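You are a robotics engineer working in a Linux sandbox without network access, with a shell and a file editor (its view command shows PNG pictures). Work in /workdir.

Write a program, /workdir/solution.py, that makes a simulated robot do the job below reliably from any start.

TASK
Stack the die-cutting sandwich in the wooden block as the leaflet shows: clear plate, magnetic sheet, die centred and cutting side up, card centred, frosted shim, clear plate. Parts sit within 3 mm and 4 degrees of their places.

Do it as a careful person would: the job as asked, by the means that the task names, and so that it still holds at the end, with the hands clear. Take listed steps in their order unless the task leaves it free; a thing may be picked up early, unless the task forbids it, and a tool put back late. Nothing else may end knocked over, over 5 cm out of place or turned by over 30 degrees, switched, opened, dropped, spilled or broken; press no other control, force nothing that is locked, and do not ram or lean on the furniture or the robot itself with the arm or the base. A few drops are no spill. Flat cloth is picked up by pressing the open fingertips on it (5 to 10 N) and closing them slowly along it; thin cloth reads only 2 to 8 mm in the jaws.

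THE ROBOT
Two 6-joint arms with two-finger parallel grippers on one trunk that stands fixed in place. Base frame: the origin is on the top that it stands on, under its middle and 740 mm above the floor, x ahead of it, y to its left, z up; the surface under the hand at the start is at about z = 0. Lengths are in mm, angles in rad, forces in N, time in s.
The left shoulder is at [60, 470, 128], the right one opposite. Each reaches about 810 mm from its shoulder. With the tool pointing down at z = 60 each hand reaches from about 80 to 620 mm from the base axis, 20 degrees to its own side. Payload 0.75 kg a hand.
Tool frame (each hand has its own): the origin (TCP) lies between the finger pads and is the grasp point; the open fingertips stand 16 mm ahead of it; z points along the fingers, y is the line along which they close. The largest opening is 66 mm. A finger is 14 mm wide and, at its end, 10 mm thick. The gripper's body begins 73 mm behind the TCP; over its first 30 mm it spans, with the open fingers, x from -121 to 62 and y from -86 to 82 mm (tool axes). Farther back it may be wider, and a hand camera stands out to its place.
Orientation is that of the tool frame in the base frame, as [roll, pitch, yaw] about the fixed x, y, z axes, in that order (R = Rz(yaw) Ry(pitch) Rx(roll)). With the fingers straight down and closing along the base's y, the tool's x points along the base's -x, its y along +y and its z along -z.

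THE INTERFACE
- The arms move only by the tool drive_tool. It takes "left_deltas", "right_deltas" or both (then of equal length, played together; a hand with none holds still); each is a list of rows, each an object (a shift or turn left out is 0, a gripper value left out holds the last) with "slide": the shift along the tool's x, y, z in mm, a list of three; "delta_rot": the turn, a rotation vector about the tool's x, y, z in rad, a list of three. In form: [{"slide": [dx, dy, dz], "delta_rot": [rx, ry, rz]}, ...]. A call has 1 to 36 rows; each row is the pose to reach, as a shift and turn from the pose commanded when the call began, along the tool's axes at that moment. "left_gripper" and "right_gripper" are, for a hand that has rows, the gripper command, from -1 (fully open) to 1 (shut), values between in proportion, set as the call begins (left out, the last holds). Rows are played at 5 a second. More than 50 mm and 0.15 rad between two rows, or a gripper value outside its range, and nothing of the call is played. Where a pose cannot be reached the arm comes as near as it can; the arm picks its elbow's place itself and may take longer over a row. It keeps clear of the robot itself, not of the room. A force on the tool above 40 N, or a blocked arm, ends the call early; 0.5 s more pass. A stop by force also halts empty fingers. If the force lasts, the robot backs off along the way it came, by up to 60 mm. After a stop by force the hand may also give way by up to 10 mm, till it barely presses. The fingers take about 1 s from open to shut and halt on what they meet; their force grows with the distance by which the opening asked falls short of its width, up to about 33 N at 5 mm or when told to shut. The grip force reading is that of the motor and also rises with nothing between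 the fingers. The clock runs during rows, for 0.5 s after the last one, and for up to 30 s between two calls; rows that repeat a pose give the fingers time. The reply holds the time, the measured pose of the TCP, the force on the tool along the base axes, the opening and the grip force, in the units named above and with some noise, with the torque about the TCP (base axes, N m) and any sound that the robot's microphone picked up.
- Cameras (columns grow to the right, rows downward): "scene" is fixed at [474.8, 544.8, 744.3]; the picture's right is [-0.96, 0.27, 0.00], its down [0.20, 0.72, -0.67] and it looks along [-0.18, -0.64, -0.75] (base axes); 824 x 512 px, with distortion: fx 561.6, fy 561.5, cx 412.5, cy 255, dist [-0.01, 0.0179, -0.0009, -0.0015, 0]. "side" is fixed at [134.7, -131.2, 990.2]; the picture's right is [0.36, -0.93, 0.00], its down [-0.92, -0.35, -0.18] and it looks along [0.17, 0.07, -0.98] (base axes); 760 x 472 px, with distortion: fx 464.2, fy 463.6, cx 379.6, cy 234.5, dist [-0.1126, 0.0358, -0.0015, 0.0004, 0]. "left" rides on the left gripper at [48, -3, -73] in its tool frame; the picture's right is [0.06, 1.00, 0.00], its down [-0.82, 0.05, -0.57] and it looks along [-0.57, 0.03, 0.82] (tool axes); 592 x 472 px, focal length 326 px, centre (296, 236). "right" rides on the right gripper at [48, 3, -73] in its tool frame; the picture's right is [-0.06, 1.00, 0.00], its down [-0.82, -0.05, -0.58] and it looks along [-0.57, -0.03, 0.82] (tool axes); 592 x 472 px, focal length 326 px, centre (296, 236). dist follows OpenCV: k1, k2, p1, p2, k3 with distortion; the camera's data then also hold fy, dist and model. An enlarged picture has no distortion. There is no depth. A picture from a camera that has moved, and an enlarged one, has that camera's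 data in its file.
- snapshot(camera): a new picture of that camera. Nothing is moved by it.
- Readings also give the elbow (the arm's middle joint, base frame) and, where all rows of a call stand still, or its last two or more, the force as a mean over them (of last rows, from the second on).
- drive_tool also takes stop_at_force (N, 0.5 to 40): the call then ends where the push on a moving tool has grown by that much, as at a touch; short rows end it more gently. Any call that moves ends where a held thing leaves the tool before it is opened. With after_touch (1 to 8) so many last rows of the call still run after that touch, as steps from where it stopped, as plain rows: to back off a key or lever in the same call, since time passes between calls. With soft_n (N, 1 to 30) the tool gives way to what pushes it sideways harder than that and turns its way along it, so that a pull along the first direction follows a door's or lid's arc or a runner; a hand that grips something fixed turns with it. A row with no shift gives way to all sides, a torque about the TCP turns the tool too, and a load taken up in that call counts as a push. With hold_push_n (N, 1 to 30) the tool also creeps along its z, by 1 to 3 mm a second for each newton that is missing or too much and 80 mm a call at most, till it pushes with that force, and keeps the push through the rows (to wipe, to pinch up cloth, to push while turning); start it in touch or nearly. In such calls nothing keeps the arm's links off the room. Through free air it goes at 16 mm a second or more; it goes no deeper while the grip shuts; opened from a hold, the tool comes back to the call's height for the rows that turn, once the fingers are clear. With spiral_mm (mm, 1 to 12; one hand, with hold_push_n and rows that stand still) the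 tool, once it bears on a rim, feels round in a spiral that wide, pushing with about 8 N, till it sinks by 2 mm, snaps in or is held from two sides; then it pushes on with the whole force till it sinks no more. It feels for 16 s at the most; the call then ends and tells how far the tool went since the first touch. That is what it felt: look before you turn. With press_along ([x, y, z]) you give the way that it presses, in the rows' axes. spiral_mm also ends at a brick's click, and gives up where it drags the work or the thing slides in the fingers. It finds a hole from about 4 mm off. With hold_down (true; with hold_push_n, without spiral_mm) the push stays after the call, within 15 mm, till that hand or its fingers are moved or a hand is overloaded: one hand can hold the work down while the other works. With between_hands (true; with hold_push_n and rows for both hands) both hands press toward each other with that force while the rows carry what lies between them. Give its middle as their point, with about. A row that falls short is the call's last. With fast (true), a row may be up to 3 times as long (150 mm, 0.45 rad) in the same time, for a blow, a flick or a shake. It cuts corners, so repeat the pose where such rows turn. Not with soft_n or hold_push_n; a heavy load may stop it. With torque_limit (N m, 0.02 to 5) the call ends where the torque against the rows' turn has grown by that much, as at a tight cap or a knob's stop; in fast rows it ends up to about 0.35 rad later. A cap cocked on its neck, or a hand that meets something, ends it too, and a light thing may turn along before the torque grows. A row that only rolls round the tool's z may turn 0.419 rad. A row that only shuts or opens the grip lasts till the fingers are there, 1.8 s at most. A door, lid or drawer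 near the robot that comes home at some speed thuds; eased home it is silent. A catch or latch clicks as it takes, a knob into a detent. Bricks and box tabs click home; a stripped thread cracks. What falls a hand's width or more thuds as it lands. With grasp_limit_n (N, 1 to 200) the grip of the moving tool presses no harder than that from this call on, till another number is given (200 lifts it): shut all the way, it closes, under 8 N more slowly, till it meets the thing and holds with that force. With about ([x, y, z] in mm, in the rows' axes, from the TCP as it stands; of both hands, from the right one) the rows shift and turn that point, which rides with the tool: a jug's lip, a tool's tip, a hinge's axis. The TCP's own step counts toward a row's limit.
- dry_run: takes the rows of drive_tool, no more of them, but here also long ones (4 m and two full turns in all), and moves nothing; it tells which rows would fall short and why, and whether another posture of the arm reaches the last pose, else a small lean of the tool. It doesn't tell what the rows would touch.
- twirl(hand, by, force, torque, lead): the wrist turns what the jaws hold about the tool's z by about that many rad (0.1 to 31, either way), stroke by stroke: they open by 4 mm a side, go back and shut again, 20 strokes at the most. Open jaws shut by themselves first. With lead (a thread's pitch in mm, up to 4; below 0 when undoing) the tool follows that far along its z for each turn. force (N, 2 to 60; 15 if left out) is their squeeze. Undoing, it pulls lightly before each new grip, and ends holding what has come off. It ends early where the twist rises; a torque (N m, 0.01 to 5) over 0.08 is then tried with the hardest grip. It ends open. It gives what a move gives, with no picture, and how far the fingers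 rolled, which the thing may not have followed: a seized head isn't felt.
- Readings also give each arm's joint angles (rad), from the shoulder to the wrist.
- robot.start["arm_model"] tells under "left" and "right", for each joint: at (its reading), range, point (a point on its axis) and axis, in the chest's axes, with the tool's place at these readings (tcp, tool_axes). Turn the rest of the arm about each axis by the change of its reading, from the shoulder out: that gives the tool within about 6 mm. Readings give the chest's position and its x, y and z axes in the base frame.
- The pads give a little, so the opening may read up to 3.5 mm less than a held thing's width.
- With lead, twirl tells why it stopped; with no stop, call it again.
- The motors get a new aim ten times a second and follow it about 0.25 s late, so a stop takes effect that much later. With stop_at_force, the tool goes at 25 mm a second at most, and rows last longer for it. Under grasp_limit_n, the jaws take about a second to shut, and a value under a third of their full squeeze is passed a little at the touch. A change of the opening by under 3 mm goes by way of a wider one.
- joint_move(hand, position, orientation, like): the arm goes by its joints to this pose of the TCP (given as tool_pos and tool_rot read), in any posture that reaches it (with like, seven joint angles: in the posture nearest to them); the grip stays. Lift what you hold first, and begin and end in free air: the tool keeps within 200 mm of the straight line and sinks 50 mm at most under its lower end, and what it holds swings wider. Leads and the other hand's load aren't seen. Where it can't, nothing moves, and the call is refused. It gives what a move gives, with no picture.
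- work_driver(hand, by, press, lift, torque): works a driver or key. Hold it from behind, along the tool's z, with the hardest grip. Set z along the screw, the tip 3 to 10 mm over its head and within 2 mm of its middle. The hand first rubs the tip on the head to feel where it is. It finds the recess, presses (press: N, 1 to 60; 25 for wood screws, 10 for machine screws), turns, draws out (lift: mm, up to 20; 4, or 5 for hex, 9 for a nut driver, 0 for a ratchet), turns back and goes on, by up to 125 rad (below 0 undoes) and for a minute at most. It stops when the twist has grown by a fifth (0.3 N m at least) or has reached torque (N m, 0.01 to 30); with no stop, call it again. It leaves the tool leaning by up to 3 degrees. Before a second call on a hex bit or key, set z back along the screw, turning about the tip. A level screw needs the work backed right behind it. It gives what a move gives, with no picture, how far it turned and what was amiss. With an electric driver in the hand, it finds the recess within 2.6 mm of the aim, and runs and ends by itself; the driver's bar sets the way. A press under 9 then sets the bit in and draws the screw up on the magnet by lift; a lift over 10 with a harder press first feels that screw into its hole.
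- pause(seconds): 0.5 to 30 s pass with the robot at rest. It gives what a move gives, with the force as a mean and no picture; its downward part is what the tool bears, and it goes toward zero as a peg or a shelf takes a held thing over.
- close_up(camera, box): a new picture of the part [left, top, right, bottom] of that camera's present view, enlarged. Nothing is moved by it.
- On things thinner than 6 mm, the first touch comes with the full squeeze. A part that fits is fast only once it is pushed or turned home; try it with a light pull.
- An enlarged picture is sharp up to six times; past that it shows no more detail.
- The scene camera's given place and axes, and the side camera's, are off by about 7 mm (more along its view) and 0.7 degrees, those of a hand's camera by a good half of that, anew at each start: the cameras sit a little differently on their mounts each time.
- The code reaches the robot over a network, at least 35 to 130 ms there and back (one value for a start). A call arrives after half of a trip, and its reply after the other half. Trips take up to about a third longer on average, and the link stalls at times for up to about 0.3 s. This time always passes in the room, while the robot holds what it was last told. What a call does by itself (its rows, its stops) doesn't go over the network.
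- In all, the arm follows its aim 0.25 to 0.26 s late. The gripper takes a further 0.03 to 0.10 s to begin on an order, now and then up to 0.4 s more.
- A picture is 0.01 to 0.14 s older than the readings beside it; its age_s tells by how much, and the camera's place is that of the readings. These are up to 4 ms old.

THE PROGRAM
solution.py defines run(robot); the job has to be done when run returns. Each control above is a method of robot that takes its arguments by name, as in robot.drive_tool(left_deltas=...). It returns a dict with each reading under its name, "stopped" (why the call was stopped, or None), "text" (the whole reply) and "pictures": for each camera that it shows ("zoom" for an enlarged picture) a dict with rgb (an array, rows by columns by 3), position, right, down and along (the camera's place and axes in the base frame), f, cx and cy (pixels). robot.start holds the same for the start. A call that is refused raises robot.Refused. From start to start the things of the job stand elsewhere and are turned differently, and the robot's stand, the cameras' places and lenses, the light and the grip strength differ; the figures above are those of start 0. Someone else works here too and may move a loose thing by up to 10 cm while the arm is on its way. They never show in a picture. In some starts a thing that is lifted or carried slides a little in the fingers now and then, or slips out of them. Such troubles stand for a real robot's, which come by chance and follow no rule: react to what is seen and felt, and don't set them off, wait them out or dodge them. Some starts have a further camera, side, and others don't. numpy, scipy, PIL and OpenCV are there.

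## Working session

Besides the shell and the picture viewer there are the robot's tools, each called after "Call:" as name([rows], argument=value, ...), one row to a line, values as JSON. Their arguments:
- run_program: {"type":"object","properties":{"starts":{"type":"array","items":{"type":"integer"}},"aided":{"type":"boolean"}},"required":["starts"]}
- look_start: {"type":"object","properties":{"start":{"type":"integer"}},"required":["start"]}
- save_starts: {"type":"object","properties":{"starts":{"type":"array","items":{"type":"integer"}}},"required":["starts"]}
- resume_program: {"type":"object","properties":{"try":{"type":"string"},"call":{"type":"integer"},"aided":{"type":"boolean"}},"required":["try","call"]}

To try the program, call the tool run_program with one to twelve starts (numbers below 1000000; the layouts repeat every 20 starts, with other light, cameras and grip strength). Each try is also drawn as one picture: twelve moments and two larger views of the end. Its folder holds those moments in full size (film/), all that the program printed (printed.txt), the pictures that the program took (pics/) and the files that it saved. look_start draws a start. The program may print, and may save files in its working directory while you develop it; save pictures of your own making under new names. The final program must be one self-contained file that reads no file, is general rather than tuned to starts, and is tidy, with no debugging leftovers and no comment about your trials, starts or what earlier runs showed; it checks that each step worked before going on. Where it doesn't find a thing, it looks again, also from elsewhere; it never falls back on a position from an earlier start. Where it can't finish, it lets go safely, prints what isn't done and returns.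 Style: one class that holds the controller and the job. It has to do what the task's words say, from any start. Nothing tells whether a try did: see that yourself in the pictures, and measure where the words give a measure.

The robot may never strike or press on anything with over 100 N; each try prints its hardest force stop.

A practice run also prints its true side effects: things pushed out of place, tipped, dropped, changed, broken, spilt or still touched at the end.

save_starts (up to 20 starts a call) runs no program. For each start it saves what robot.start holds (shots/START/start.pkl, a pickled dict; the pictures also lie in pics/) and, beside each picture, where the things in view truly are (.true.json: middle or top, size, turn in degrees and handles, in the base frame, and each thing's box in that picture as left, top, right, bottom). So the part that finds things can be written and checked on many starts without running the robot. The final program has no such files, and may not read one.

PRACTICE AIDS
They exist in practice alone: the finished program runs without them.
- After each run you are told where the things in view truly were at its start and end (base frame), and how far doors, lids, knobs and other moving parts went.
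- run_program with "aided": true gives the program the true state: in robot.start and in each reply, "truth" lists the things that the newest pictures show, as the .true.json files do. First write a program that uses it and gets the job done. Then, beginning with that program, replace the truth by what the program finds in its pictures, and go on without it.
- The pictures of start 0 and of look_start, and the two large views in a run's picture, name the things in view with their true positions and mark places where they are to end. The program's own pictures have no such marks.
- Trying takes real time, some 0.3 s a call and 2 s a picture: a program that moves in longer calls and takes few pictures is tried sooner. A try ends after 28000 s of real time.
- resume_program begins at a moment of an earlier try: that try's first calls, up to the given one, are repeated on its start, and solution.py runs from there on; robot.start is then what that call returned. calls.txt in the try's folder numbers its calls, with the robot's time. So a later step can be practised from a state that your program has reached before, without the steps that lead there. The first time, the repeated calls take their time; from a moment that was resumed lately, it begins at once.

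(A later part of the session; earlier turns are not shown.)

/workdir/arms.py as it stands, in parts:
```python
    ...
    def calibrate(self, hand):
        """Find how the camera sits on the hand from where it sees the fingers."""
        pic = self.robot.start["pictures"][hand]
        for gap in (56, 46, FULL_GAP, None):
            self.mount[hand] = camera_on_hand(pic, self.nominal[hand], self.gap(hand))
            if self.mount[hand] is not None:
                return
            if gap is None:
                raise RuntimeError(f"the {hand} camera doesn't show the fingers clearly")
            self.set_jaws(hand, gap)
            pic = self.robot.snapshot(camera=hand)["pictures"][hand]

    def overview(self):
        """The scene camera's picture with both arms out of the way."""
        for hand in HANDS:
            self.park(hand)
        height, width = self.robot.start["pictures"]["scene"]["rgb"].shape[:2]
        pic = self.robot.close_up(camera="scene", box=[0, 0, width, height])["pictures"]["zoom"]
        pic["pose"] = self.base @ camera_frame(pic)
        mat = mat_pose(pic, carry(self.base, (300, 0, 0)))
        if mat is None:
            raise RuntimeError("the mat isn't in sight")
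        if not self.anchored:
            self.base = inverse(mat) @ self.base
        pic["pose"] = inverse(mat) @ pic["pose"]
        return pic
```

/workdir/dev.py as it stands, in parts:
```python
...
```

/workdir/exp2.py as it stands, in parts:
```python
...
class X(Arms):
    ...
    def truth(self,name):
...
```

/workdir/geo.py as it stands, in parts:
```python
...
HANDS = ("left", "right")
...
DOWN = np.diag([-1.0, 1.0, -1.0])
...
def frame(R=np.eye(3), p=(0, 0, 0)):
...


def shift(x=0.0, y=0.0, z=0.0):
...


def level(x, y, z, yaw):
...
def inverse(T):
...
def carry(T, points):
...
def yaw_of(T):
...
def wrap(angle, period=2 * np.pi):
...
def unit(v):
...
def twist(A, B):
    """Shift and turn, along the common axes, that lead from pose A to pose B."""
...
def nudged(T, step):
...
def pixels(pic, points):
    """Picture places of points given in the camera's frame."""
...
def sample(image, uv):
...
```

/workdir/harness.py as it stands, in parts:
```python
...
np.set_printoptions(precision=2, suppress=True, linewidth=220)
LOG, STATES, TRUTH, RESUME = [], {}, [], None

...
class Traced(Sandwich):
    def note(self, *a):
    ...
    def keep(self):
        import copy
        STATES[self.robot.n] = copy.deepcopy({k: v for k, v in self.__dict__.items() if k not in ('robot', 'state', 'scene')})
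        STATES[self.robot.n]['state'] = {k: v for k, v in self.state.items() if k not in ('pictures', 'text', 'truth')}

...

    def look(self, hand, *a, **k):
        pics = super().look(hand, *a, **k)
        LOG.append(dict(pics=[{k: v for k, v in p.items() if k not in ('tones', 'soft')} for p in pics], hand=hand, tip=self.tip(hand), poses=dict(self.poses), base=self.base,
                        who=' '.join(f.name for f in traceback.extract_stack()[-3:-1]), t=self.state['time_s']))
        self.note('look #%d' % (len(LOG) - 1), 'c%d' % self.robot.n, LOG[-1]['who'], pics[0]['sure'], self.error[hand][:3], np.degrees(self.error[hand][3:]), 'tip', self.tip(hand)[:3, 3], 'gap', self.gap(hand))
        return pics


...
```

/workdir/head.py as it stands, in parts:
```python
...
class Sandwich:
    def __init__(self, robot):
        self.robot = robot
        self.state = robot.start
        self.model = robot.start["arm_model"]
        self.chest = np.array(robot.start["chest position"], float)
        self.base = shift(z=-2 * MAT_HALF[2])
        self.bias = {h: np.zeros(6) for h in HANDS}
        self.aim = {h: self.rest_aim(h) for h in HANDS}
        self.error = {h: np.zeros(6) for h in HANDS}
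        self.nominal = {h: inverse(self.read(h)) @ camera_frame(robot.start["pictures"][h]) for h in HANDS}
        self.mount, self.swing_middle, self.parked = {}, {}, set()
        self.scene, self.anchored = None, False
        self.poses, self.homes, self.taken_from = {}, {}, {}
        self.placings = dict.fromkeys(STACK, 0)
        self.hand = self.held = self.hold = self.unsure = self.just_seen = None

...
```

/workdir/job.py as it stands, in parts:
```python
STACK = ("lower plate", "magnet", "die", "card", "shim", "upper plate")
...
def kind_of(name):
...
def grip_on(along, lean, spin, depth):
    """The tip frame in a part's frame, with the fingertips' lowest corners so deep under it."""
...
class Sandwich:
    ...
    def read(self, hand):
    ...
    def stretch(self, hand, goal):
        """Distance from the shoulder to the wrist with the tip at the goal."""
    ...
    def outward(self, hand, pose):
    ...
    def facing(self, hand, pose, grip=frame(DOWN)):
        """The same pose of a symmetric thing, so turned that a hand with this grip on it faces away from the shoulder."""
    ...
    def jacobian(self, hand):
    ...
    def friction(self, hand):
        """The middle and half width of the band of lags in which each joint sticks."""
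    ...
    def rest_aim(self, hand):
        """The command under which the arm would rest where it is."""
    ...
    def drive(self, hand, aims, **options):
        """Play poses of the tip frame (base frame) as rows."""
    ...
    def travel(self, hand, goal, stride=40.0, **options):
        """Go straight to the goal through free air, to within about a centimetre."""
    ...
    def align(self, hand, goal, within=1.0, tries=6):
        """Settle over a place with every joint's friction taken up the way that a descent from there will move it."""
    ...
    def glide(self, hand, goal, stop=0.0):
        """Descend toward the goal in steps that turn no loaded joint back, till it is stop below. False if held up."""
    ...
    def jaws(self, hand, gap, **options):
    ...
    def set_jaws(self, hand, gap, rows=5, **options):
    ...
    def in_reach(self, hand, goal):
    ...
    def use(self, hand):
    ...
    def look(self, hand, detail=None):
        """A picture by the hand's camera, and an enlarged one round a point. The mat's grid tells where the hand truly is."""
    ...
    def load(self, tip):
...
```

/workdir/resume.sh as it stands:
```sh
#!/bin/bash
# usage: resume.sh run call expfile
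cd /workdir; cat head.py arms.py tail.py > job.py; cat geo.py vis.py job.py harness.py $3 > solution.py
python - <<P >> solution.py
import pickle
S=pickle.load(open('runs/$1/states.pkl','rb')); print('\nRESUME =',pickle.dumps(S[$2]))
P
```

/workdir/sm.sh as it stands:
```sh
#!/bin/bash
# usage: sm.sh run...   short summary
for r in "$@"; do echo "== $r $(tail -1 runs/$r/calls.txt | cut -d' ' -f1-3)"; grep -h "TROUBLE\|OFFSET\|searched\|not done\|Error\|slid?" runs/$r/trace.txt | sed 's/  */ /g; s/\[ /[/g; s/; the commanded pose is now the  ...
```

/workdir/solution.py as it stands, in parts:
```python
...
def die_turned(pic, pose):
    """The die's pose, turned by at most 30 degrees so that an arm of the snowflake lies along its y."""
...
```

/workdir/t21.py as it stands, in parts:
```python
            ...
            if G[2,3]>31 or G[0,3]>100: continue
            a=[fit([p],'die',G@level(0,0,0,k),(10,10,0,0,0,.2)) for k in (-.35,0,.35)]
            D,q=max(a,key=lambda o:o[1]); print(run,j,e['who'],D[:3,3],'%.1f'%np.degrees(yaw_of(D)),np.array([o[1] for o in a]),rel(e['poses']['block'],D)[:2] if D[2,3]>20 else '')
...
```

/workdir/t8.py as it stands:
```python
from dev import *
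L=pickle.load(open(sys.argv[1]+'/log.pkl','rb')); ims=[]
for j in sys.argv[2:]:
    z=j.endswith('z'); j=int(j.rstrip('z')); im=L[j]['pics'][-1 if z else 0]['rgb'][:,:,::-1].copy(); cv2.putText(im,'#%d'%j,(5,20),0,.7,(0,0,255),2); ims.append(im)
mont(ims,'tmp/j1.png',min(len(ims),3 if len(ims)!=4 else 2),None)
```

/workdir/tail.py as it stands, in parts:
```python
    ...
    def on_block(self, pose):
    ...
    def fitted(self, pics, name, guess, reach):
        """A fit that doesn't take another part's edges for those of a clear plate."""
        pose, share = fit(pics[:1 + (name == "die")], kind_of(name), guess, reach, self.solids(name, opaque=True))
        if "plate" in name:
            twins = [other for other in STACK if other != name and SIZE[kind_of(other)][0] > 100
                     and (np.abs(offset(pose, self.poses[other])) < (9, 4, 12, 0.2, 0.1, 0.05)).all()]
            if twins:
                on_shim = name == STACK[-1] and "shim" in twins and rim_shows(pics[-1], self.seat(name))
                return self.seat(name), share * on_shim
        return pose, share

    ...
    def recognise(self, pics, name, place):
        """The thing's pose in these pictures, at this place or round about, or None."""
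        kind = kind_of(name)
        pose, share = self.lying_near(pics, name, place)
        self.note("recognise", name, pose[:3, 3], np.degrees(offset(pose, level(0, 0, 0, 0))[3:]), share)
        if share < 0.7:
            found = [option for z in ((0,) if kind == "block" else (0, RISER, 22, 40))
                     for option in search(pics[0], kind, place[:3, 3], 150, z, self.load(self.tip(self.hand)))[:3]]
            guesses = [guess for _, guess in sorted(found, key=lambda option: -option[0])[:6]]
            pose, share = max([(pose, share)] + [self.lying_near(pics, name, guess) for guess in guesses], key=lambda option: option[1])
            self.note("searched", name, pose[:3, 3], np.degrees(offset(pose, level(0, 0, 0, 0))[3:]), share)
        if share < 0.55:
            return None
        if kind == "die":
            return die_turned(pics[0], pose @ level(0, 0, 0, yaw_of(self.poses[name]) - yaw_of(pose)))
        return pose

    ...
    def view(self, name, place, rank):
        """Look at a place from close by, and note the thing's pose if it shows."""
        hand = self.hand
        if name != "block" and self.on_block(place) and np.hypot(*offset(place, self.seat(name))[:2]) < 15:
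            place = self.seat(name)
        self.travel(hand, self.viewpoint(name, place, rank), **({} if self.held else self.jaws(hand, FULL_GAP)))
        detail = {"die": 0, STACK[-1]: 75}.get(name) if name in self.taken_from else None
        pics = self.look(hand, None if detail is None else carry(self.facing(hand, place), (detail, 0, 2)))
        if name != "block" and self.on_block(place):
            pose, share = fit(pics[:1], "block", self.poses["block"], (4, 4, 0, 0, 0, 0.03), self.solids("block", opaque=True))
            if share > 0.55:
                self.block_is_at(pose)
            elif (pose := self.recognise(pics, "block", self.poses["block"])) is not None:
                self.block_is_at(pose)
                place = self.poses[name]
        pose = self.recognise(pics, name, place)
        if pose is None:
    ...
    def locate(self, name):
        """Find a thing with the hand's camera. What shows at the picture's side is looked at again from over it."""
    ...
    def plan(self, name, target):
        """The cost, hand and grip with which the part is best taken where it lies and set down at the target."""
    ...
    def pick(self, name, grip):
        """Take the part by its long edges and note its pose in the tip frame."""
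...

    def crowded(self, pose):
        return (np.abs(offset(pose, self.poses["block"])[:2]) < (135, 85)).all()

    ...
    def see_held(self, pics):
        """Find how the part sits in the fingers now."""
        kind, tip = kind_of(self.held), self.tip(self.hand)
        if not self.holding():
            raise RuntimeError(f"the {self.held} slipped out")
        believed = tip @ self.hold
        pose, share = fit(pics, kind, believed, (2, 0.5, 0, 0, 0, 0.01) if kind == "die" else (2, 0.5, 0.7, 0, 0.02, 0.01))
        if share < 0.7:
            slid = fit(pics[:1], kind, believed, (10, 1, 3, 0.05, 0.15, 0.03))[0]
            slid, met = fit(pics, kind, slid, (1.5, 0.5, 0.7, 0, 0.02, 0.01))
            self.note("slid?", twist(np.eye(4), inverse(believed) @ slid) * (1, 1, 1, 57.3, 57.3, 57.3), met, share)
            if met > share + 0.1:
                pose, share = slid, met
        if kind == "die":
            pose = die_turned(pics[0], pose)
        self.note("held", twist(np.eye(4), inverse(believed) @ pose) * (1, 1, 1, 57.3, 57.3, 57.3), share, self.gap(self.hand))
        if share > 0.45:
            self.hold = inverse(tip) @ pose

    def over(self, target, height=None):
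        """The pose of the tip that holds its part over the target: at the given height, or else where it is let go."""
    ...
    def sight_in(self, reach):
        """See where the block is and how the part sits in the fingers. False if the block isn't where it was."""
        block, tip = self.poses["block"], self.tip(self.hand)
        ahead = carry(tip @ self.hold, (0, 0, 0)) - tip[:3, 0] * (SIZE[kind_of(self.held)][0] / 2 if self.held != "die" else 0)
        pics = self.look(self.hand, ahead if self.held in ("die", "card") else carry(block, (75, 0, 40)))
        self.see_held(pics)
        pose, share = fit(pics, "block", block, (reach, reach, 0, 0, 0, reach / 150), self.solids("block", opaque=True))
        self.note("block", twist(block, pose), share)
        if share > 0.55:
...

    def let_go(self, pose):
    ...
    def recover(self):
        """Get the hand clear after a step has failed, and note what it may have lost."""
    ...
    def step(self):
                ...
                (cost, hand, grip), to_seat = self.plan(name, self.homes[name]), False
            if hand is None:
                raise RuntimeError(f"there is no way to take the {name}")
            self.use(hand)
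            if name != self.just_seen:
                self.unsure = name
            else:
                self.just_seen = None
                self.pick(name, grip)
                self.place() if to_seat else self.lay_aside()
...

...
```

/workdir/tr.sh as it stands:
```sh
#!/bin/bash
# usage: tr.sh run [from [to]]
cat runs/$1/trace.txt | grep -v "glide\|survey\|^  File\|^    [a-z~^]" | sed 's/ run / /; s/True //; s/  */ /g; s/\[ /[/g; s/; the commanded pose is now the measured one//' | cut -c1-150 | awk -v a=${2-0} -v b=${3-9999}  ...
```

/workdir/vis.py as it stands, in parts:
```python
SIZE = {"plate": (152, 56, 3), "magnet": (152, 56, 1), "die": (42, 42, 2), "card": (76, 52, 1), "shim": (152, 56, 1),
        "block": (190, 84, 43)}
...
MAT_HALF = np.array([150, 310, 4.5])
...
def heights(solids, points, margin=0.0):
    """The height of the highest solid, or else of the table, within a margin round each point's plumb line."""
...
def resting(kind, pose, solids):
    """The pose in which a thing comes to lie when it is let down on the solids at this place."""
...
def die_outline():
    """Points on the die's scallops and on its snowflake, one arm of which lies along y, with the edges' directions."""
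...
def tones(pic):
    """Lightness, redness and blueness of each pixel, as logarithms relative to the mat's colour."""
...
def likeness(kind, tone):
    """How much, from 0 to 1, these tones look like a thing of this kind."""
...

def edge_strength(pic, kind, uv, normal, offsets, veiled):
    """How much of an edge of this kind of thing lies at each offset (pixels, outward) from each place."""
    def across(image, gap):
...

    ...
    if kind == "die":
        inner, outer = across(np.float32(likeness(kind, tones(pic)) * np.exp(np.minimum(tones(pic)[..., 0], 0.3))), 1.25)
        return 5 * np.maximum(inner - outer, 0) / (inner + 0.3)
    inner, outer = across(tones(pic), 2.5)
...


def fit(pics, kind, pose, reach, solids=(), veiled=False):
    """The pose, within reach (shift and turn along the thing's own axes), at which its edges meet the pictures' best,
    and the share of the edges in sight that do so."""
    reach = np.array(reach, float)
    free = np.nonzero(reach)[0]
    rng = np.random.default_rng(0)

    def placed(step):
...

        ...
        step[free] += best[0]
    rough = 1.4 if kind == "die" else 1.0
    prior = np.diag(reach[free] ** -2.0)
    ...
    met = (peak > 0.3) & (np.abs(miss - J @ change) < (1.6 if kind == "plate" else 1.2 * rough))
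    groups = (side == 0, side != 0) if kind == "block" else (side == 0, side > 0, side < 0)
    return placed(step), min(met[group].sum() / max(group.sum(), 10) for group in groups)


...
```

View /workdir/tmp/j1.png

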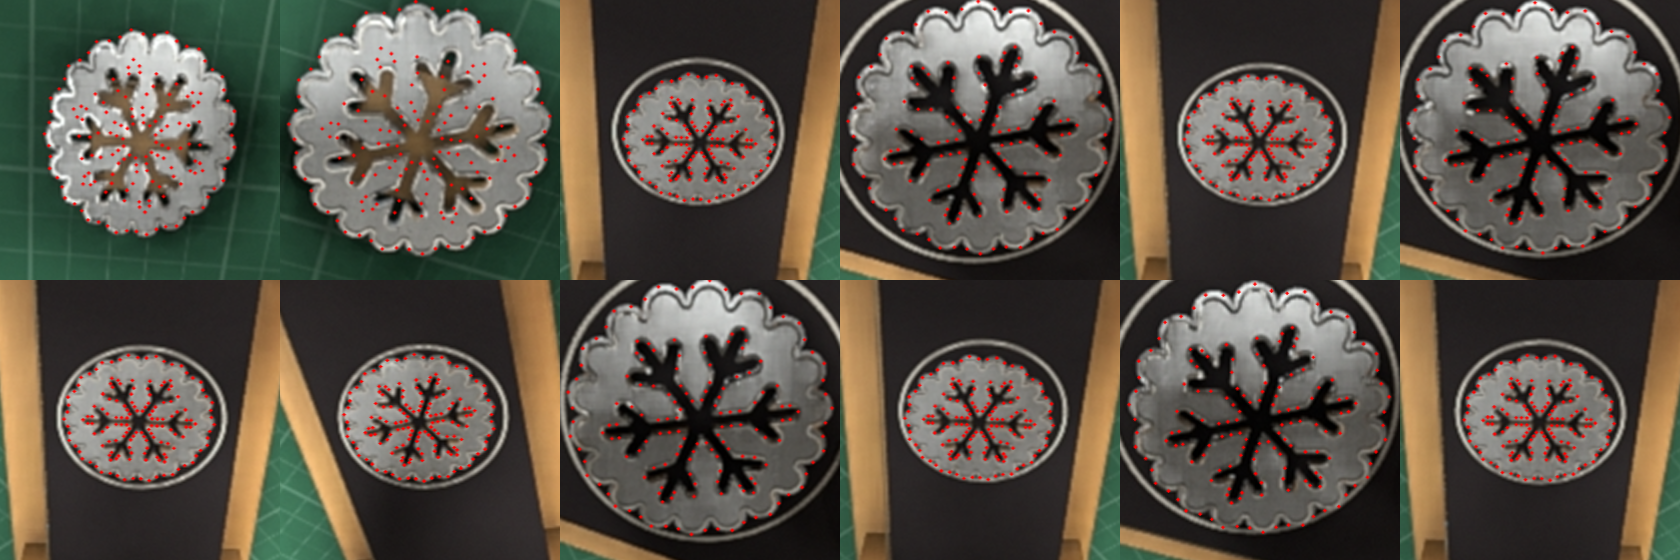

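```bash
cd /workdir; python - <<'E'
v=open('vis.py').read()
v=v.replace('''        inner, outer = across(np.float32(likeness(kind, tones(pic)) * np.exp(np.minimum(tones(pic)[..., 0], 0.3))), 1.25)
''','''        inner, outer = across(steel(pic), 1.25)
''')
v=v.replace('''def edge_strength(''','''def steel(pic):
    return np.float32(likeness("die", tones(pic)) * np.exp(np.minimum(tones(pic)[..., 0], 0.3)))


def die_near(pic, pose, radius):
    """The pose, in the same plane and turned by at most 30 degrees, at which the die's pattern shows best."""
    span = int(2 * radius) + 46
    places = np.mgrid[-span:span + 1, -span:span + 1, 2:3][..., 0].transpose(1, 2, 0) / 2
    image = cv2.GaussianBlur(sample(steel(pic), pixels(pic, carry(inverse(pic["pose"]) @ pose, places))), (0, 0), 1.0)
    points, runs = die_outline()
    yaws, scores = np.radians(np.arange(-30, 30, 2.5)), []
    for yaw in yaws:
        pattern = np.zeros((93, 93), np.float32)
        for side in (-1, 1):
            at = np.rint(2 * carry(level(0, 0, 0, yaw), points + side * np.cross((0, 0, 1), runs))).astype(int) + 46
            np.add.at(pattern, (at[:, 0], at[:, 1]), side)
        scores.append(cv2.matchTemplate(image, pattern, cv2.TM_CCORR))
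    k, x, y = np.unravel_index(np.argmax(scores), np.shape(scores))
    return pose @ level((x + 46 - span) / 2, (y + 46 - span) / 2, 0, yaws[k])


def edge_strength(''')
v=v.replace('''    reach = np.array(reach, float)
''','''    reach = np.array(reach, float)
    if kind == "die":
        pose, reach = die_near(pics[0], pose, reach[0]), np.minimum(reach, (1, 1, 2, 0.2, 0.2, 0.04))
''')
open('vis.py','w').write(v)
t=open('t21.py').read()
t=t.replace("for k in (-.35,0,.35)]","for k in (0,)]")
open('t21.py','w').write(t)
E
python t21.py 023_start13 023_start7 023_start0 021_start2 021_start3| awk '{$1="";print}' | tr '\n' ';' | sed 's/locate view/V/g; s/step pick/H/g'
```

```text
 15 V [75.09 60.55 8. ] 89.5 [0.6]; 17 H [74.74 60.12 8. ] 89.9 [0.21]; 21 V [-77.9 17.73 30. ] 139.1 [0.83] [2.88 0.06]; 23 H [-77.98 17.65 30. ] 139.4 [0.96] [-0.22 -0.69]; 27 V [-76.58 16.02 30. ] 139.3 [0.87] [-0.6 0.25]; 29 H [-76.86 15.92 30. ] 139.3 [0.88] [-0.52 0.48]; 33 V [-77.81 17.51 30. ] 139.4 [0.77] [1.2 0.1]; 34 V [-77.99 17.44 30. ] 139.4 [0.79] [1.25 0.24]; 36 H [-78.18 17.47 30. ] 139.4 [0.92] [1.41 0.31]; 40 V [-74.36 15.06 30. ] 138.9 [0.83] [-2.17 0.22]; 42 H [-74.56 14.84 30. ] 138.6 [0.9] [-2.19 0.55]; 46 V [-75.09 15.92 30. ] 139.9 [0.85] [-0.23 0.17]; 15 V [74.59 60.39 8. ] 89.9 [0.5]; 17 H [74.81 60.24 8. ] 90.0 [0.27]; 21 V [-37.4 19.9 30. ] 81.2 [0.88] [-0.01 -0.43]; 22 V [74.92 59.66 8. ] 90.5 [0.71]; 24 H [74.67 60.16 8. ] 90.4 [0.02]; 31 V [-67.3 -17.69 30. ] -13.9 [0.81] [-0.46 0.12]; 33 H [-67.42 -17.07 30. ] -14.3 [0.83] [-0.76 0.74]; 37 V [-66.22 -17.77 30. ] 166.1 [0.87] [-0.59 -0.04]; 38 V [-66.18 -18.03 30. ] 166.4 [0.85] [-0.52 0.16]; 39 V [-65.97 -17.75 30. ] 167.0 [0.75] [-0.62 -0.26]; 40 V [-65.92 -18.34 30. ] 166.6 [0.38] [-0.8 0.66]; 43 V [ 44.07 266.8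 9. ] 148.9 [0.06]; 44 V [ 43.97 266.86 9. ] 153.6 [0.06]; 45 V [ 44. 266.6 9. ] 154.0 [0.06]; 46 V [ 44.15 266.76 9. ] 153.5 [0.06]; 47 V [ 43.26 270.59 9. ] 176.2 [0.04]; 48 V [ 36.69 258.91 9. ] 156.0 [0.]; 56 H [-66.05 -17.57 30. ] 166.1 [0.92] [-0.52 -0.02]; 63 V [-69.04 -16.71 30. ] 167.0 [0.81] [-0.53 -0.34]; 20 run locate [74.46 59.79 8. ] -30.1 [0.08]; 22 run pick [74.91 60.63 8. ] 89.8 [0.48]; 20 run locate [74.81 60.63 8. ] -30.3 [0.38]; 22 run pick [74.97 60.57 8. ] 89.8 [0.52];
```

```bash
cd /workdir; ./tr.sh 023_start0 535 600 | uniq | head -20;  ./tr.sh 023_start7 200 260 | uniq | head -20; python t8.py runs/023_start0 -1 && cp tmp/j1.png tmp/a.png; python t8.py runs/023_start7 -1; python mont.py tmp/j1.png 2 0 tmp/a.png tmp/j1.png
```

```text
535 jaws [53.92 217.53 7.8 ]
535 shut shim 55.1 [0.1 0.04 0.53 -0.01 0. -0.01] False 6.0
536 rise [54.16 216.93 27.4 ] 55.1
 !! 361 drive_tool stopped in row 9 (left hand): the held thing left the tool []
TROUBLE the left arm was stopped: stopped in row 9 (left hand): the held thing left the tool
543 look #74 c364 locate view [-0.53 13.07 -1.42] [0.85 3.5 0.34] tip [-11.54 175.52 89.61] gap 65.7
543 recognise shim [15.87 151.73 4.09] [7.49 -5.23 -69.49] 1.0
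TROUBLE there is no way to take the shim
not done: ['shim', 'upper plate']
204 settle [74.92 -45.36 6.3 ]
207 jaws [75.04 -45.68 6.1 ]
207 shut card 51.1 [-0.92 -0.01 -0.52 -0. -0. 0. ] False 6.2
209 rise [74.11 -45.19 26.21] 51.6
 !! 135 drive_tool stopped in row 7 (right hand): the held thing left the tool []
TROUBLE the right arm was stopped: stopped in row 7 (right hand): the held thing left the tool
215 look #25 c138 locate view [-0.82 0.53 -0.09] [-1.17 -1.37 0.35] tip [18.14 -23.09 103.73] gap 66.1
215 recognise card [27.47 -21.91 -0.3 ] [0.01 -0.06 84.88] 0.9
TROUBLE there is no way to take the card
not done: ['card', 'shim', 'upper plate']
```

View /workdir/tmp/j1.png

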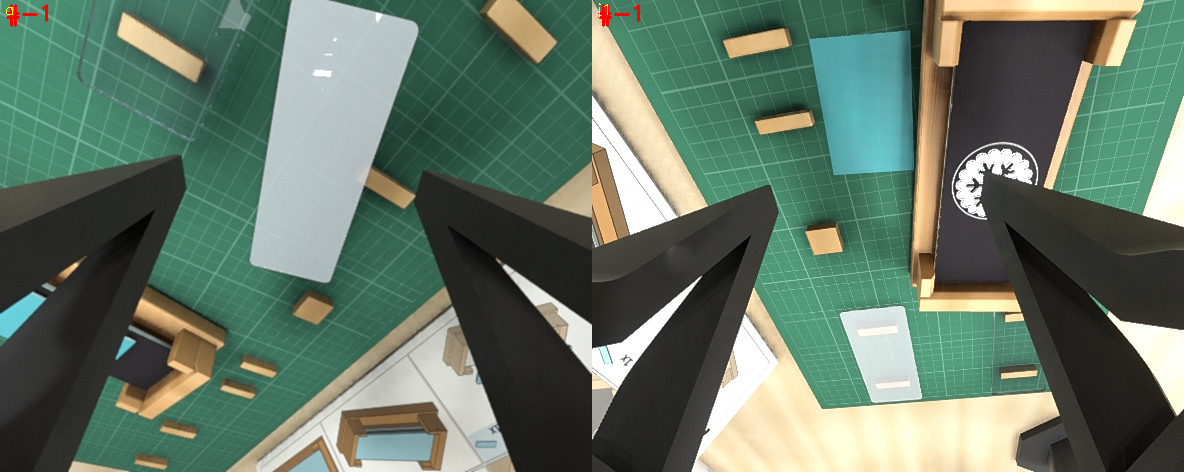

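```bash
cd /workdir; cat > t22.py <<'E'
from dev import *
for run in sys.argv[1:]:
    S=pickle.load(open(f'runs/{run}/states.pkl','rb')); ks=sorted(S); _,T=pickle.load(open(f'runs/{run}/truth.pkl','rb')); T={t[0]:t for t in T}
    for i,k in enumerate(ks):
        if S[k]['state']['stopped']:
            h=S[k]['hand']; name=S[k]['held']; key={'magnet':'sheet','card':'panel'}.get(name,name.split()[-1]); print(run,k,name,S[k]['state']['stopped'][:20])
            j0=i
            while S[ks[j0-1]]['held']: j0-=1
            for j in sorted(set(ks[j0-1:j0+1]+ks[max(j0,i-2):i+2])):
                s=S[j]['state']; p=np.array(s[h+'_tool_pos']); th=sorted([t for t in T[j][3] if t['name'].endswith(key)],key=lambda t:np.linalg.norm(t['centre']-p))[:1]
                tip=(inverse(S[j]['base'])@nudged(S[j]['base']@frame(Rotation.from_euler('xyz',s[h+'_tool_rot']).as_matrix(),p)@shift(3,0,16),S[j]['error'][h]))[:3,3]
                print('   ',j,s['time_s'],tip.round(),s[h+'_finger_gap'],s[h+'_gripper_force'],[(t['centre'],t['tilt']) for t in th])
E
python t22.py 023_start0 023_start13 023_start7 | sed 's/\.0//g'
```

```text
023_start0 21 lower plate stopped in row 14 (r
    18 41 [ 287. -238.   14.] 55.1 22.5 [([293, -242, 19], 0)]
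    19 42.8 [ 287. -238.   34.] 55.1 22.2 [([293, -241, 39], 0)]
    20 44.1 [ 281. -244.   60.] 55.1 22.6 [([289, -247, 65], 2)]
    21 47.4 [ 289. -134.   65.] 27.3 0 [([293, -152, 22], 8)]
    22 48.8 [ 289. -134.  117.] 0.1 4.4 [([293, -152, 22], 8)]
023_start0 79 magnet stopped in row 7 (ri
    74 117.3 [ 416. -238.   15.] 54.9 22.6 [([423, -240, 18], 0)]
    75 119.1 [ 416. -239.   34.] 54.9 22.9 [([423, -241, 37], 0)]
    76 120.4 [ 411. -240.   72.] 54.9 22.2 [([418, -243, 75], 1)]
    77 125.4 [295. -51.  87.] 54.9 22 [([305, -54, 85], 3)]
    79 128 [297. -45.  74.] 29.8 0.1 [([308, -37, 53], 0)]
    80 129.4 [299. -44. 121.] 0.2 3.9 [([308, -37, 53], 0)]
023_start0 361 shim stopped in row 9 (le
    358 534.6 [416. 190.  17.] 55.1 18 [([417, 180, 18], 0)]
    359 536.4 [416. 190.  36.] 55.1 17.9 [([417, 179, 37], 0)]
    360 537.5 [409. 197.  61.] 55.1 18.1 [([410, 186, 62], 3)]
    361 539.8 [367. 113.  69.] 37.7 0 [([380, 121, 14], 9)]
    362 541.4 [367. 112. 123.] 0 0 [([380, 121, 14], 9)]
023_start13 71 magnet stopped in row 1 (ri
    57 101.6 [ 363. -178.   16.] 55 23 [([367, -176, 18], 0)]
    58 103.4 [ 362. -177.   36.] 55 22.2 [([367, -176, 38], 0)]
    67 115.2 [267.  64.  47.] 55 22.6 [([263, 63, 49], 1)]
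    68 116.2 [266.  65.  45.] 54.7 22.6 [([263, 63, 44], 4)]
    71 118.6 [266.  65.  42.] 0 3.9 [([261, 61, 39], 0)]
    72 120.2 [266.  68.  94.] 0 4 [([261, 61, 39], 0)]
023_start7 135 card stopped in row 7 (ri
    132 206.8 [331. -43.  15.] 51.1 8.6 [([334, -45, 18], 0)]
    133 208.7 [330. -42.  35.] 51.6 8.8 [([334, -45, 38], 1)]
    134 209.9 [325. -48.  59.] 51.4 8.2 [([330, -51, 62], 3)]
    135 211.8 [271. -15.  65.] 41 0 [([286, -22, 10], 0)]
    136 213.5 [274. -13. 117.] 14 0.1 [([286, -22, 10], 0)]
```

```bash
cd /workdir; python - <<'E'
v=open('vis.py').read()
v=v.replace('rough = 1.4 if kind == "die" else 1.0','rough = 0.7 * pics[0]["f"] / np.linalg.norm(twist(pose, pics[0]["pose"])[:3]) if kind == "die" else 1.0')
v=v.replace('''    groups = (side == 0, side != 0) if kind == "block" else (side == 0, side > 0, side < 0)
''','''    groups = {"die": [np.isfinite(side)], "block": [side == 0, side != 0]}.get(kind, [side == 0, side > 0, side < 0])
''')
open('vis.py','w').write(v)
t=open('tail.py').read()
t=t.replace('fit(pics[:1 + (name == "die")], kind_of','fit(pics[:1], kind_of')
t=t.replace('''        if kind == "die":
            return die_turned(pics[0], pose @ level(0, 0, 0, yaw_of(self.poses[name]) - yaw_of(pose)))
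        return pose
''','''        if kind == "die":
            turned = yaw_of(pose) - yaw_of(self.poses[name])
            return pose @ level(0, 0, 0, wrap(turned, np.pi / 3) - turned)
        return pose
''')
t=t.replace('''        detail = {"die": 0, STACK[-1]: 75}.get(name) if name in self.taken_from else None
        pics = self.look(hand, None if detail is None else carry(self.facing(hand, place), (detail, 0, 2)))
''','''        pics = self.look(hand, carry(self.facing(hand, place), (75, 0, 2)) if name == STACK[-1] and self.on_block(place) else None)
''')
t=t.replace('''        pose, share = fit(pics, kind, believed, (2, 0.5, 0, 0, 0, 0.01) if kind == "die" else (2, 0.5, 0.7, 0, 0.02, 0.01))
''','''        if kind == "die":
            pose, share = fit(pics[:1], kind, believed, (3, 1, 0, 0, 0, 0.03))
        else:
            pose, share = fit(pics, kind, believed, (2, 0.5, 0.7, 0, 0.02, 0.01))
''').replace('''        if share < 0.7:
            slid''','''        if share < 0.7 and kind != "die":
            slid''').replace('''        if kind == "die":
            pose = die_turned(pics[0], pose)
''','')
t=t.replace('''        block, tip = self.poses["block"], self.tip(self.hand)
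        ahead = carry(tip @ self.hold, (0, 0, 0)) - tip[:3, 0] * (SIZE[kind_of(self.held)][0] / 2 if self.held != "die" else 0)
        pics = self.look(self.hand, ahead if self.held in ("die", "card") else carry(block, (75, 0, 40)))
''','''        block = self.poses["block"]
        pics = self.look(self.hand, carry(block, (75, 0, 40)) if SIZE[kind_of(self.held)][0] > 100 else None)
''')
open('tail.py','w').write(t)
E
python t21.py 023_start13 023_start7 023_start0 | awk '{$1="";print}' | sed 's/locate view/V/g; s/step pick/H/g' | grep " 8\. \| 9\. " | tr '\n' ';'
cat > e4.py <<'E'


def experiment(x):
    h, name = 'right', 'card'
    x.hand = h
    x.locate(name)
    def drag(dx, dy, mode):
        pose = x.poses[name]
        tip = level(*pose[:2, 3], pose[2, 3] + 1, np.arctan2(*x.outward(h, pose)[1::-1])) @ frame(DOWN)
        x.travel(h, shift(z=55) @ tip, **x.jaws(h, 0)); x.look(h)
        x.align(h, shift(z=20) @ tip, 3)
        x.glide(h, tip)
        a = x.aim[h]
        if mode == 'push':
            x.drive(h, [a] * 5, hold_push_n=4); print(x.state['text'][:700]); a = x.aim[h]
            x.drive(h, [shift(*(x.base[:3, :3].T @ (dx * t, dy * t, 0))) @ a for t in np.linspace(0.05, 1, 20)], hold_push_n=4); print(x.state['text'][:300])
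        else:
            J, (middle, band) = x.jacobian(h), x.friction(h)
            way = np.r_[x.base[:3, :3].T @ (dx, dy, 0), 0, 0, 0]
            lead = J @ (middle + band * np.tanh(np.linalg.solve(J, way / np.linalg.norm(way)) * 3000)) + (0, 0, -mode, 0, 0, 0)
            here = x.read(h)
            x.drive(h, [nudged(a, twist(a, nudged(here, lead)) * t) for t in (0.5, 1)] + [nudged(here, lead + way * t) for t in np.linspace(0.05, 1, 20)])
        print('dragged', x.tip(h)[:3, 3], x.state[h + '_force'])
        x.drive(h, [shift(z=up) @ x.rest_aim(h) for up in (8, 20, 35, 45)])
        x.poses[name] = shift(dx, dy) @ pose
        print('asked', x.poses[name][:3, 3]); x.locate(name)
    drag(0, -110, 8)
    drag(0, -40, 'push')
    for k in range(4):
        try:
            cost, hand, grip = x.plan(name, x.homes[name])
            x.pick(name, grip)
            x.see_held(x.look(h))
            target = x.facing(h, level(10, -170, 0, np.pi / 2))
            x.align(h, shift(z=12) @ x.over(target), 2); x.glide(h, x.over(target)); x.let_go(target)
        except RuntimeError as e:
            print('TROUBLE', e); x.recover()
        x.locate(name)
E
./resume.sh 023_start7 136 e4.py
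```

```text
 15 V [75.06 60.54 8. ] 89.5 [0.73]; 17 H [74.81 60.03 8. ] 90.0 [0.81]; 15 V [74.65 60.46 8. ] 89.8 [0.79]; 17 H [74.86 60.21 8. ] 90.0 [0.84]; 22 V [74.92 59.66 8. ] 90.4 [0.76]; 24 H [74.69 60.09 8. ] 90.2 [0.65]; 43 V [ 44.64 266.77 9. ] 148.3 [0.06]; 44 V [ 44.03 266.94 9. ] 153.7 [0.08]; 45 V [ 44.26 266.85 9. ] 153.7 [0.07]; 46 V [ 44.25 266.89 9. ] 153.6 [0.06]; 47 V [ 43.43 270.89 9. ] 176.0 [0.06]; 48 V [ 36.69 258.91 9. ] 156.0 [0.];
```

Call:
resume_program(try="023_start7", call=136, aided=true)

```text
start 7: the program ran to its end; ended at 212 s after 0 calls; force stops 0; side effects: none; picture: runs/024_start7/film.png
truly, at the start (base frame, mm): lay-up block middle [221.0, 19.0, 31.0], turned -99.0 degrees; narrow cutting plate middle [182.0, 209.0, 19.0], turned -90.0 degrees; narrow magnetic sheet middle [316.0, -210.0, 18.0], turned -90.0 degrees; snowflake die middle [333.0, 60.0, 18.0], turned -90.0 degrees; card panel middle [334.0, -45.0, 18.0], turned -90.0 degrees; narrow frosted shim middle [312.0, 210.0, 18.0], turned -90.0 degrees; narrow cutting plate middle [186.0, -211.0, 19.0], turned -90.0 degrees; green project board middle [259.0, 0.0, 9.0], turned -90.0 degrees; sandwich leaflet middle [535.0, 11.0, 133.0], turned -87.0 degrees
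truly, at the end (base frame, mm): lay-up block middle [221.0, 19.0, 31.0], turned -99.0 degrees; narrow cutting plate middle [182.0, 209.0, 19.0], turned -90.0 degrees; narrow magnetic sheet middle [221.0, 19.0, 39.0], turned -98.0 degrees; snowflake die middle [221.0, 19.0, 40.0], turned -98.0 degrees; card panel middle [285.0, -21.0, 10.0], turned -99.0 degrees; narrow frosted shim middle [312.0, 210.0, 18.0], turned -90.0 degrees; narrow cutting plate middle [221.0, 19.0, 37.0], turned -98.0 degrees; green project board middle [259.0, 0.0, 9.0], turned -90.0 degrees; sandwich leaflet middle [535.0, 11.0, 133.0], turned -87.0 degrees
in experiment
    x.locate(name)
    ~~~~~~~~^^^^^^
  File "solution.py", line 944, in locate
    if self.view(name, place, rank % 3):
       ~~~~~~~~~^^^^^^^^^^^^^^^^^^^^^^^
  File "solution.py", line 914, in view
    self.travel(hand, self.viewpoint(name, place, rank), **({} if self.held else self.jaws(hand, FULL_GAP)))
                      ~~~~~~~~~~~~~~^^^^^^^^^^^^^^^^^^^
  File "solution.py", line 850, in viewpoint
    view = {**self.robot.start["pictures"][hand], "pose": tip @ self.mount[hand], "mount": self.mount[hand],
              ~~~~~~~~~~~~~~~~~~~~~~~~~~~~^^^^^^
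KeyError: 'right'
```

```bash
cd /workdir; sed -i 's/view = {\*\*self.robot.start\["pictures"\]\[hand\]/view = {**self.first[hand]/' tail.py
sed -i 's/pic = self.robot.start\["pictures"\]\[hand\]/pic = self.first[hand]/; s/self.robot.start\["pictures"\]\["scene"\]/self.first["scene"]/' arms.py
sed -i 's/        self.model = robot.start\["arm_model"\]/        self.first = robot.start["pictures"]\n&/; s/camera_frame(robot.start\["pictures"\]\[h\])/camera_frame(self.first[h])/' head.py
python - <<'E'
h=open('/workdir/harness.py').read()
h=h.replace("('robot', 'state', 'scene')","('robot', 'state', 'scene', 'first')")
h=h.replace("                experiment(x)","                x.first = {c: robot.snapshot(camera=c)['pictures'][c] for c in ('left', 'right', 'scene')}\n                experiment(x)")
open('/workdir/harness.py','w').write(h)
E
./resume.sh 023_start7 136 e4.py
```

```text
(no output)
```

Call:
resume_program(try="023_start7", call=136, aided=true)

```text
start 7: the program ran to its end; ended at 264 s after 35 calls; force stops 0; side effects: none; picture: runs/025_start7/film.png
truly, at the start (base frame, mm): lay-up block middle [221.0, 19.0, 31.0], turned -99.0 degrees; narrow cutting plate middle [182.0, 209.0, 19.0], turned -90.0 degrees; narrow magnetic sheet middle [316.0, -210.0, 18.0], turned -90.0 degrees; snowflake die middle [333.0, 60.0, 18.0], turned -90.0 degrees; card panel middle [334.0, -45.0, 18.0], turned -90.0 degrees; narrow frosted shim middle [312.0, 210.0, 18.0], turned -90.0 degrees; narrow cutting plate middle [186.0, -211.0, 19.0], turned -90.0 degrees; green project board middle [259.0, 0.0, 9.0], turned -90.0 degrees; sandwich leaflet middle [535.0, 11.0, 133.0], turned -87.0 degrees
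truly, at the end (base frame, mm): lay-up block middle [221.0, 19.0, 31.0], turned -99.0 degrees; narrow cutting plate middle [182.0, 209.0, 19.0], turned -90.0 degrees; narrow magnetic sheet middle [221.0, 19.0, 39.0], turned -98.0 degrees; snowflake die middle [221.0, 19.0, 40.0], turned -98.0 degrees; card panel middle [283.0, -47.0, 10.0], turned -98.0 degrees; narrow frosted shim middle [312.0, 210.0, 18.0], turned -90.0 degrees; narrow cutting plate middle [221.0, 19.0, 37.0], turned -98.0 degrees; green project board middle [259.0, 0.0, 9.0], turned -90.0 degrees; sandwich leaflet middle [535.0, 11.0, 133.0], turned -87.0 degrees
last):
  File "solution.py", line 1237, in run
    experiment(x)
    ~~~~~~~~~~^^^
  File "solution.py", line 1278, in experiment
    x.pick(name, grip)
    ~~~~~~^^^^^^^^^^^^
  File "solution.py", line 984, in pick
    pose = self.facing(hand, self.poses[name], grip)
  File "solution.py", line 610, in facing
    return pose if self.outward(hand, pose) @ (pose @ grip)[:3, 0] < 0 else pose @ HALF_TURN
                                               ~~~~~^~~~~~
ValueError: matmul: Input operand 1 does not have enough dimensions (has 0, gufunc core with signature (n?,k),(k,m?)->(n?,m?) requires 1)
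```

```bash
cd /workdir; ./tr.sh 025_start7 | grep -v "look #\|>>\|align" | head -70
```

```text
214 recognise card [26.4 -21.07 -0.13] [0.56 0.05 80.98] 0.9
dragged [27.11 -123.71 8.59] [3.7, 5.2, -1.5]
asked [26.4 -131.07 -0.13]
235 recognise card [22.84 -139.95 4.39] [-8.25 -7.06 81.04] 0.0
235 searched card [26.39 -20.47 0. ] [0. 0. 80.87] 1.0
241 recognise card [26.39 -21.16 0. ] [0. 0. 80.85] 1.0
time_s: 256.4
left_tool_pos: [224.9, 484.5, 267.1]
left_tool_rot: [3.098, 0.07, 3.056]
left_force: [0.5, 0.8, 0.0]
left_mean force: [-0.07, 0.1, 0.01]
left_ft_torque: [-0.01, 0.01, 0.03]
left_finger_gap: 66.0
left_gripper_force: 0.1
left_joint angles: [-0.047, -0.679, 0.0, 2.023, -0.033, 1.723, -0.138]
left_elbow: [-84.6, 463.3, 399.9]
right_tool_pos: [284.7, -18.3, 26.1]
right_tool_rot: [3.11, 0.007, -2.037]
right_force: [0.0, -0.7, 7.1]
right_mean force: [-0.04, 0.02, 6.52]
right_ft_torque: [-0.14, 0.0, 0.02]
right_finger_gap: 0.2
right_gripper_force: 0.1
right_joint angles: [1.096, 0.627, 0.0, 1.319, 0.033, 1.189, -0.023]
right_elbow: [161.3, -269.8, 335.7]
right joints allow a turn about
time_s: 261.0
left_tool_pos: [224.9, 484.5, 267.1]
left_tool_rot: [3.098, 0.07, 3.056]
left_force: [0.8, 0.8, 0.8]
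left_ft_torque: [0.0, -0.02, 0.03]
left_finger_gap: 66.0
left_gripper_force: 0.1
left_joint angles: [-0.047, -0.679, 0.0, 2.023, -0.033, 1.723, -0.138]
left_elbow: [-84.6, 463.3, 399.9]
dragged [22.23 -53.9 1. ] [2.7, 8.1, 5.8]
asked [26.39 -61.16 0. ]
264 recognise card [23.91 -47.12 0. ] [0. 0. 80.94] 0.95
Traceback (most recent call last):
ValueError: matmul: Input operand 1 does not have enough dimensions (has 0, gufunc core with signature (n?,k),(k,m?)->(n?,m?) requires 1)
```

```bash
cd /workdir; python - <<'E'
t=open('tail.py').read()
t=t.replace('''    def crowded(self, pose):''','''    def way_out(self, name):
        """The shortest slide over the mat that leaves the part lying flat with room for the fingers, or else the longest."""
        kind, pose, solids = kind_of(name), self.poses[name], self.solids(name)
        beside = np.mgrid[-20:21:5, -1:1:21j, 0:1].reshape(3, -1).T * (1, SIZE[kind][1] / 2 + 24, 1)
        options = []
        for angle in yaw_of(self.poses["block"]) + np.radians(np.arange(0, 360, 15)):
            step, last = np.array([np.cos(angle), np.sin(angle), 0]), resting(kind, pose, solids)[2, 3]
            for length in range(6, 150, 6):
                there = resting(kind, shift(*step * length) @ pose, solids)
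                if there[2, 3] > last + 0.5 or (np.abs(there[:2, 3]) > MAT_HALF[:2] - 30).any():
                    break
                last = there[2, 3]
                free = last < 0.1 and not heights(solids, carry(there, beside)).any()
                far = min(self.stretch(hand, there @ frame(DOWN)) for hand in HANDS)
                options.append(((length if free else 600 - length) + 3 * max(0, far - 530), step * length))
        if not options:
            raise RuntimeError(f"the {name} is caught where it lies")
        return min(options, key=lambda option: option[0])[1]

    def drag(self, name):
        """Slide a part that can't be gripped into the open, with the shut fingertips pressed on its middle."""
        way = self.way_out(name)
        start = carry(self.poses[name], (0, 0, SIZE[kind_of(name)][2]))
        options = []
        for hand, lean in itertools.product(HANDS, np.radians(np.arange(0, 31, 5))):
            tip = level(*start, np.arctan2(*self.outward(hand, self.poses[name])[1::-1])) @ grip_on(0, lean, 0, 0)
            far = max(self.stretch(hand, shift(*part * way) @ tip) for part in (0, 1))
            options.append((max(0, far - 550) + 30 * lean + 3 * (hand != self.hand), hand, tip))
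        _, hand, tip = min(options, key=lambda option: option[0])
        self.note("DRAG", name, hand, way)
        self.use(hand)
        self.travel(hand, self.in_reach(hand, shift(z=62 - start[2]) @ tip), **self.jaws(hand, 0))
        self.look(hand)
        self.align(hand, shift(z=20) @ tip, within=3)
        self.unsure = name
        self.glide(hand, tip)
        self.drive(hand, [self.aim[hand]] * 5, hold_push_n=4)
        step = self.base[:3, :3].T @ (way + 7 * unit(way))
        shares = np.linspace(0, 1, min(int(np.linalg.norm(step) / 2.5), 35) + 1)
        self.drive(hand, [shift(*step * share) @ self.aim[hand] for share in shares], hold_push_n=4)
        self.poses[name] = resting(kind_of(name), shift(*way) @ self.poses[name], self.solids(name))
        self.drive(hand, [shift(z=up) @ self.aim[hand] for up in (10, 20, 35, 50, 60)])
        J, (middle, band) = self.jacobian(hand), self.friction(hand)
        risen = nudged(self.read(hand), J @ (middle + band * np.sign(np.linalg.solve(J, np.r_[0, 0, 1, 0, 0, 0]))))
        self.note("crept", (inverse(self.aim[hand]) @ risen)[:3, 3])
        self.aim[hand] = self.aim[hand] @ shift(z=(inverse(self.aim[hand]) @ risen)[2, 3])  # pushing has moved the command

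    def crowded(self, pose):''')
t=t.replace('''            if hand is None:
                raise RuntimeError(f"there is no way to take the {name}")
            self.use(hand)
            if name != self.just_seen:
                self.unsure = name
            else:
                self.just_seen = None
                self.pick''','''            self.use(hand or self.hand)
            seen, self.just_seen = self.just_seen, None
            if name != seen:
                self.unsure = name
            elif hand is None:
                self.drag(name)
            else:
                self.pick''')
open('tail.py','w').write(t)
h=open('harness.py').read()
h=h.replace('''    def look(self, hand, *a, **k):''','''    def travel(self, hand, goal, stride=40.0, **k):
        if self.held and stride == 25 and DROPS.get(self.held):
            share = DROPS[self.held].pop(0)
            here = self.tip(hand)
            super().travel(hand, nudged(here, twist(here, goal) * share), stride)
            self.set_jaws(hand, SIZE[kind_of(self.held)][1] + 8, rows=2)
            print('TROUBLE injected drop', self.held, share)
            raise RuntimeError('dropped')
        return super().travel(hand, goal, stride, **k)

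    def look(self, hand, *a, **k):''')
h=h.replace('RESUME = [], {}, [], None','RESUME, DROPS = [], {}, [], None, {}')
open('harness.py','w').write(h)
E
sed -i 's/searched\\|/searched\\|DRAG\\|shut.*True\\|/' sm.sh
cat > e4.py <<'E'


def experiment(x):
    h, name = 'right', 'card'
    x.hand = h
    x.locate(name)
    x.drag(name); x.locate(name)
    for k in range(6):
        try:
            cost, hand, grip = x.plan(name, x.homes[name])
            if hand is None:
                x.drag(name); x.locate(name); continue
            x.use(hand); h = hand
            x.pick(name, grip)
            x.see_held(x.look(h))
            target = x.facing(h, level(10, -170, 0, np.pi / 2))
            x.travel(h, x.over(target, 30)); x.see_held(x.look(h))
            x.align(h, shift(z=12) @ x.over(target), 2); x.glide(h, x.over(target)); x.let_go(target)
        except RuntimeError as e:
            print('TROUBLE', e); x.recover()
        x.locate(name)
E
./resume.sh 023_start7 136 e4.py
```

```text
(no output)
```

Call:
resume_program(try="023_start7", call=136, aided=true)

```text
start 7: the program ran to its end; ended at 379 s after 112 calls; force stops 2, the hardest at 42 N; side effects: none; picture: runs/026_start7/film.png
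truly, at the start (base frame, mm): lay-up block middle [221.0, 19.0, 31.0], turned -99.0 degrees; narrow cutting plate middle [182.0, 209.0, 19.0], turned -90.0 degrees; narrow magnetic sheet middle [316.0, -210.0, 18.0], turned -90.0 degrees; snowflake die middle [333.0, 60.0, 18.0], turned -90.0 degrees; card panel middle [334.0, -45.0, 18.0], turned -90.0 degrees; narrow frosted shim middle [312.0, 210.0, 18.0], turned -90.0 degrees; narrow cutting plate middle [186.0, -211.0, 19.0], turned -90.0 degrees; green project board middle [259.0, 0.0, 9.0], turned -90.0 degrees; sandwich leaflet middle [535.0, 11.0, 133.0], turned -87.0 degrees
truly, at the end (base frame, mm): lay-up block middle [221.0, 20.0, 31.0], turned -99.0 degrees; narrow cutting plate middle [182.0, 209.0, 19.0], turned -90.0 degrees; narrow magnetic sheet middle [221.0, 20.0, 39.0], turned -98.0 degrees; snowflake die middle [221.0, 20.0, 40.0], turned -98.0 degrees; card panel middle [271.0, -168.0, 10.0], turned -89.0 degrees; narrow frosted shim middle [312.0, 211.0, 18.0], turned -90.0 degrees; narrow cutting plate middle [221.0, 20.0, 37.0], turned -98.0 degrees; green project board middle [259.0, 0.0, 9.0], turned -90.0 degrees; sandwich leaflet middle [535.0, 11.0, 133.0], turned -87.0 degrees
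ow 9 (right hand): the force on the tool passed its limit at 41 N (the readings are from after the stop); the commanded pose is now the measured one
   !! 27 drive_tool stopped in row 6 (right hand): the force on the tool passed its limit at 42 N (the readings are from after the stop); the commanded pose is now the measured one []
TROUBLE the right arm was stopped: stopped in row 6 (right hand): the force on the tool passed its limit at 42 N (the readings are from after the stop); the commanded pose is now the measured one
TROUBLE the fingers missed the card
TROUBLE the fingers missed the card
```

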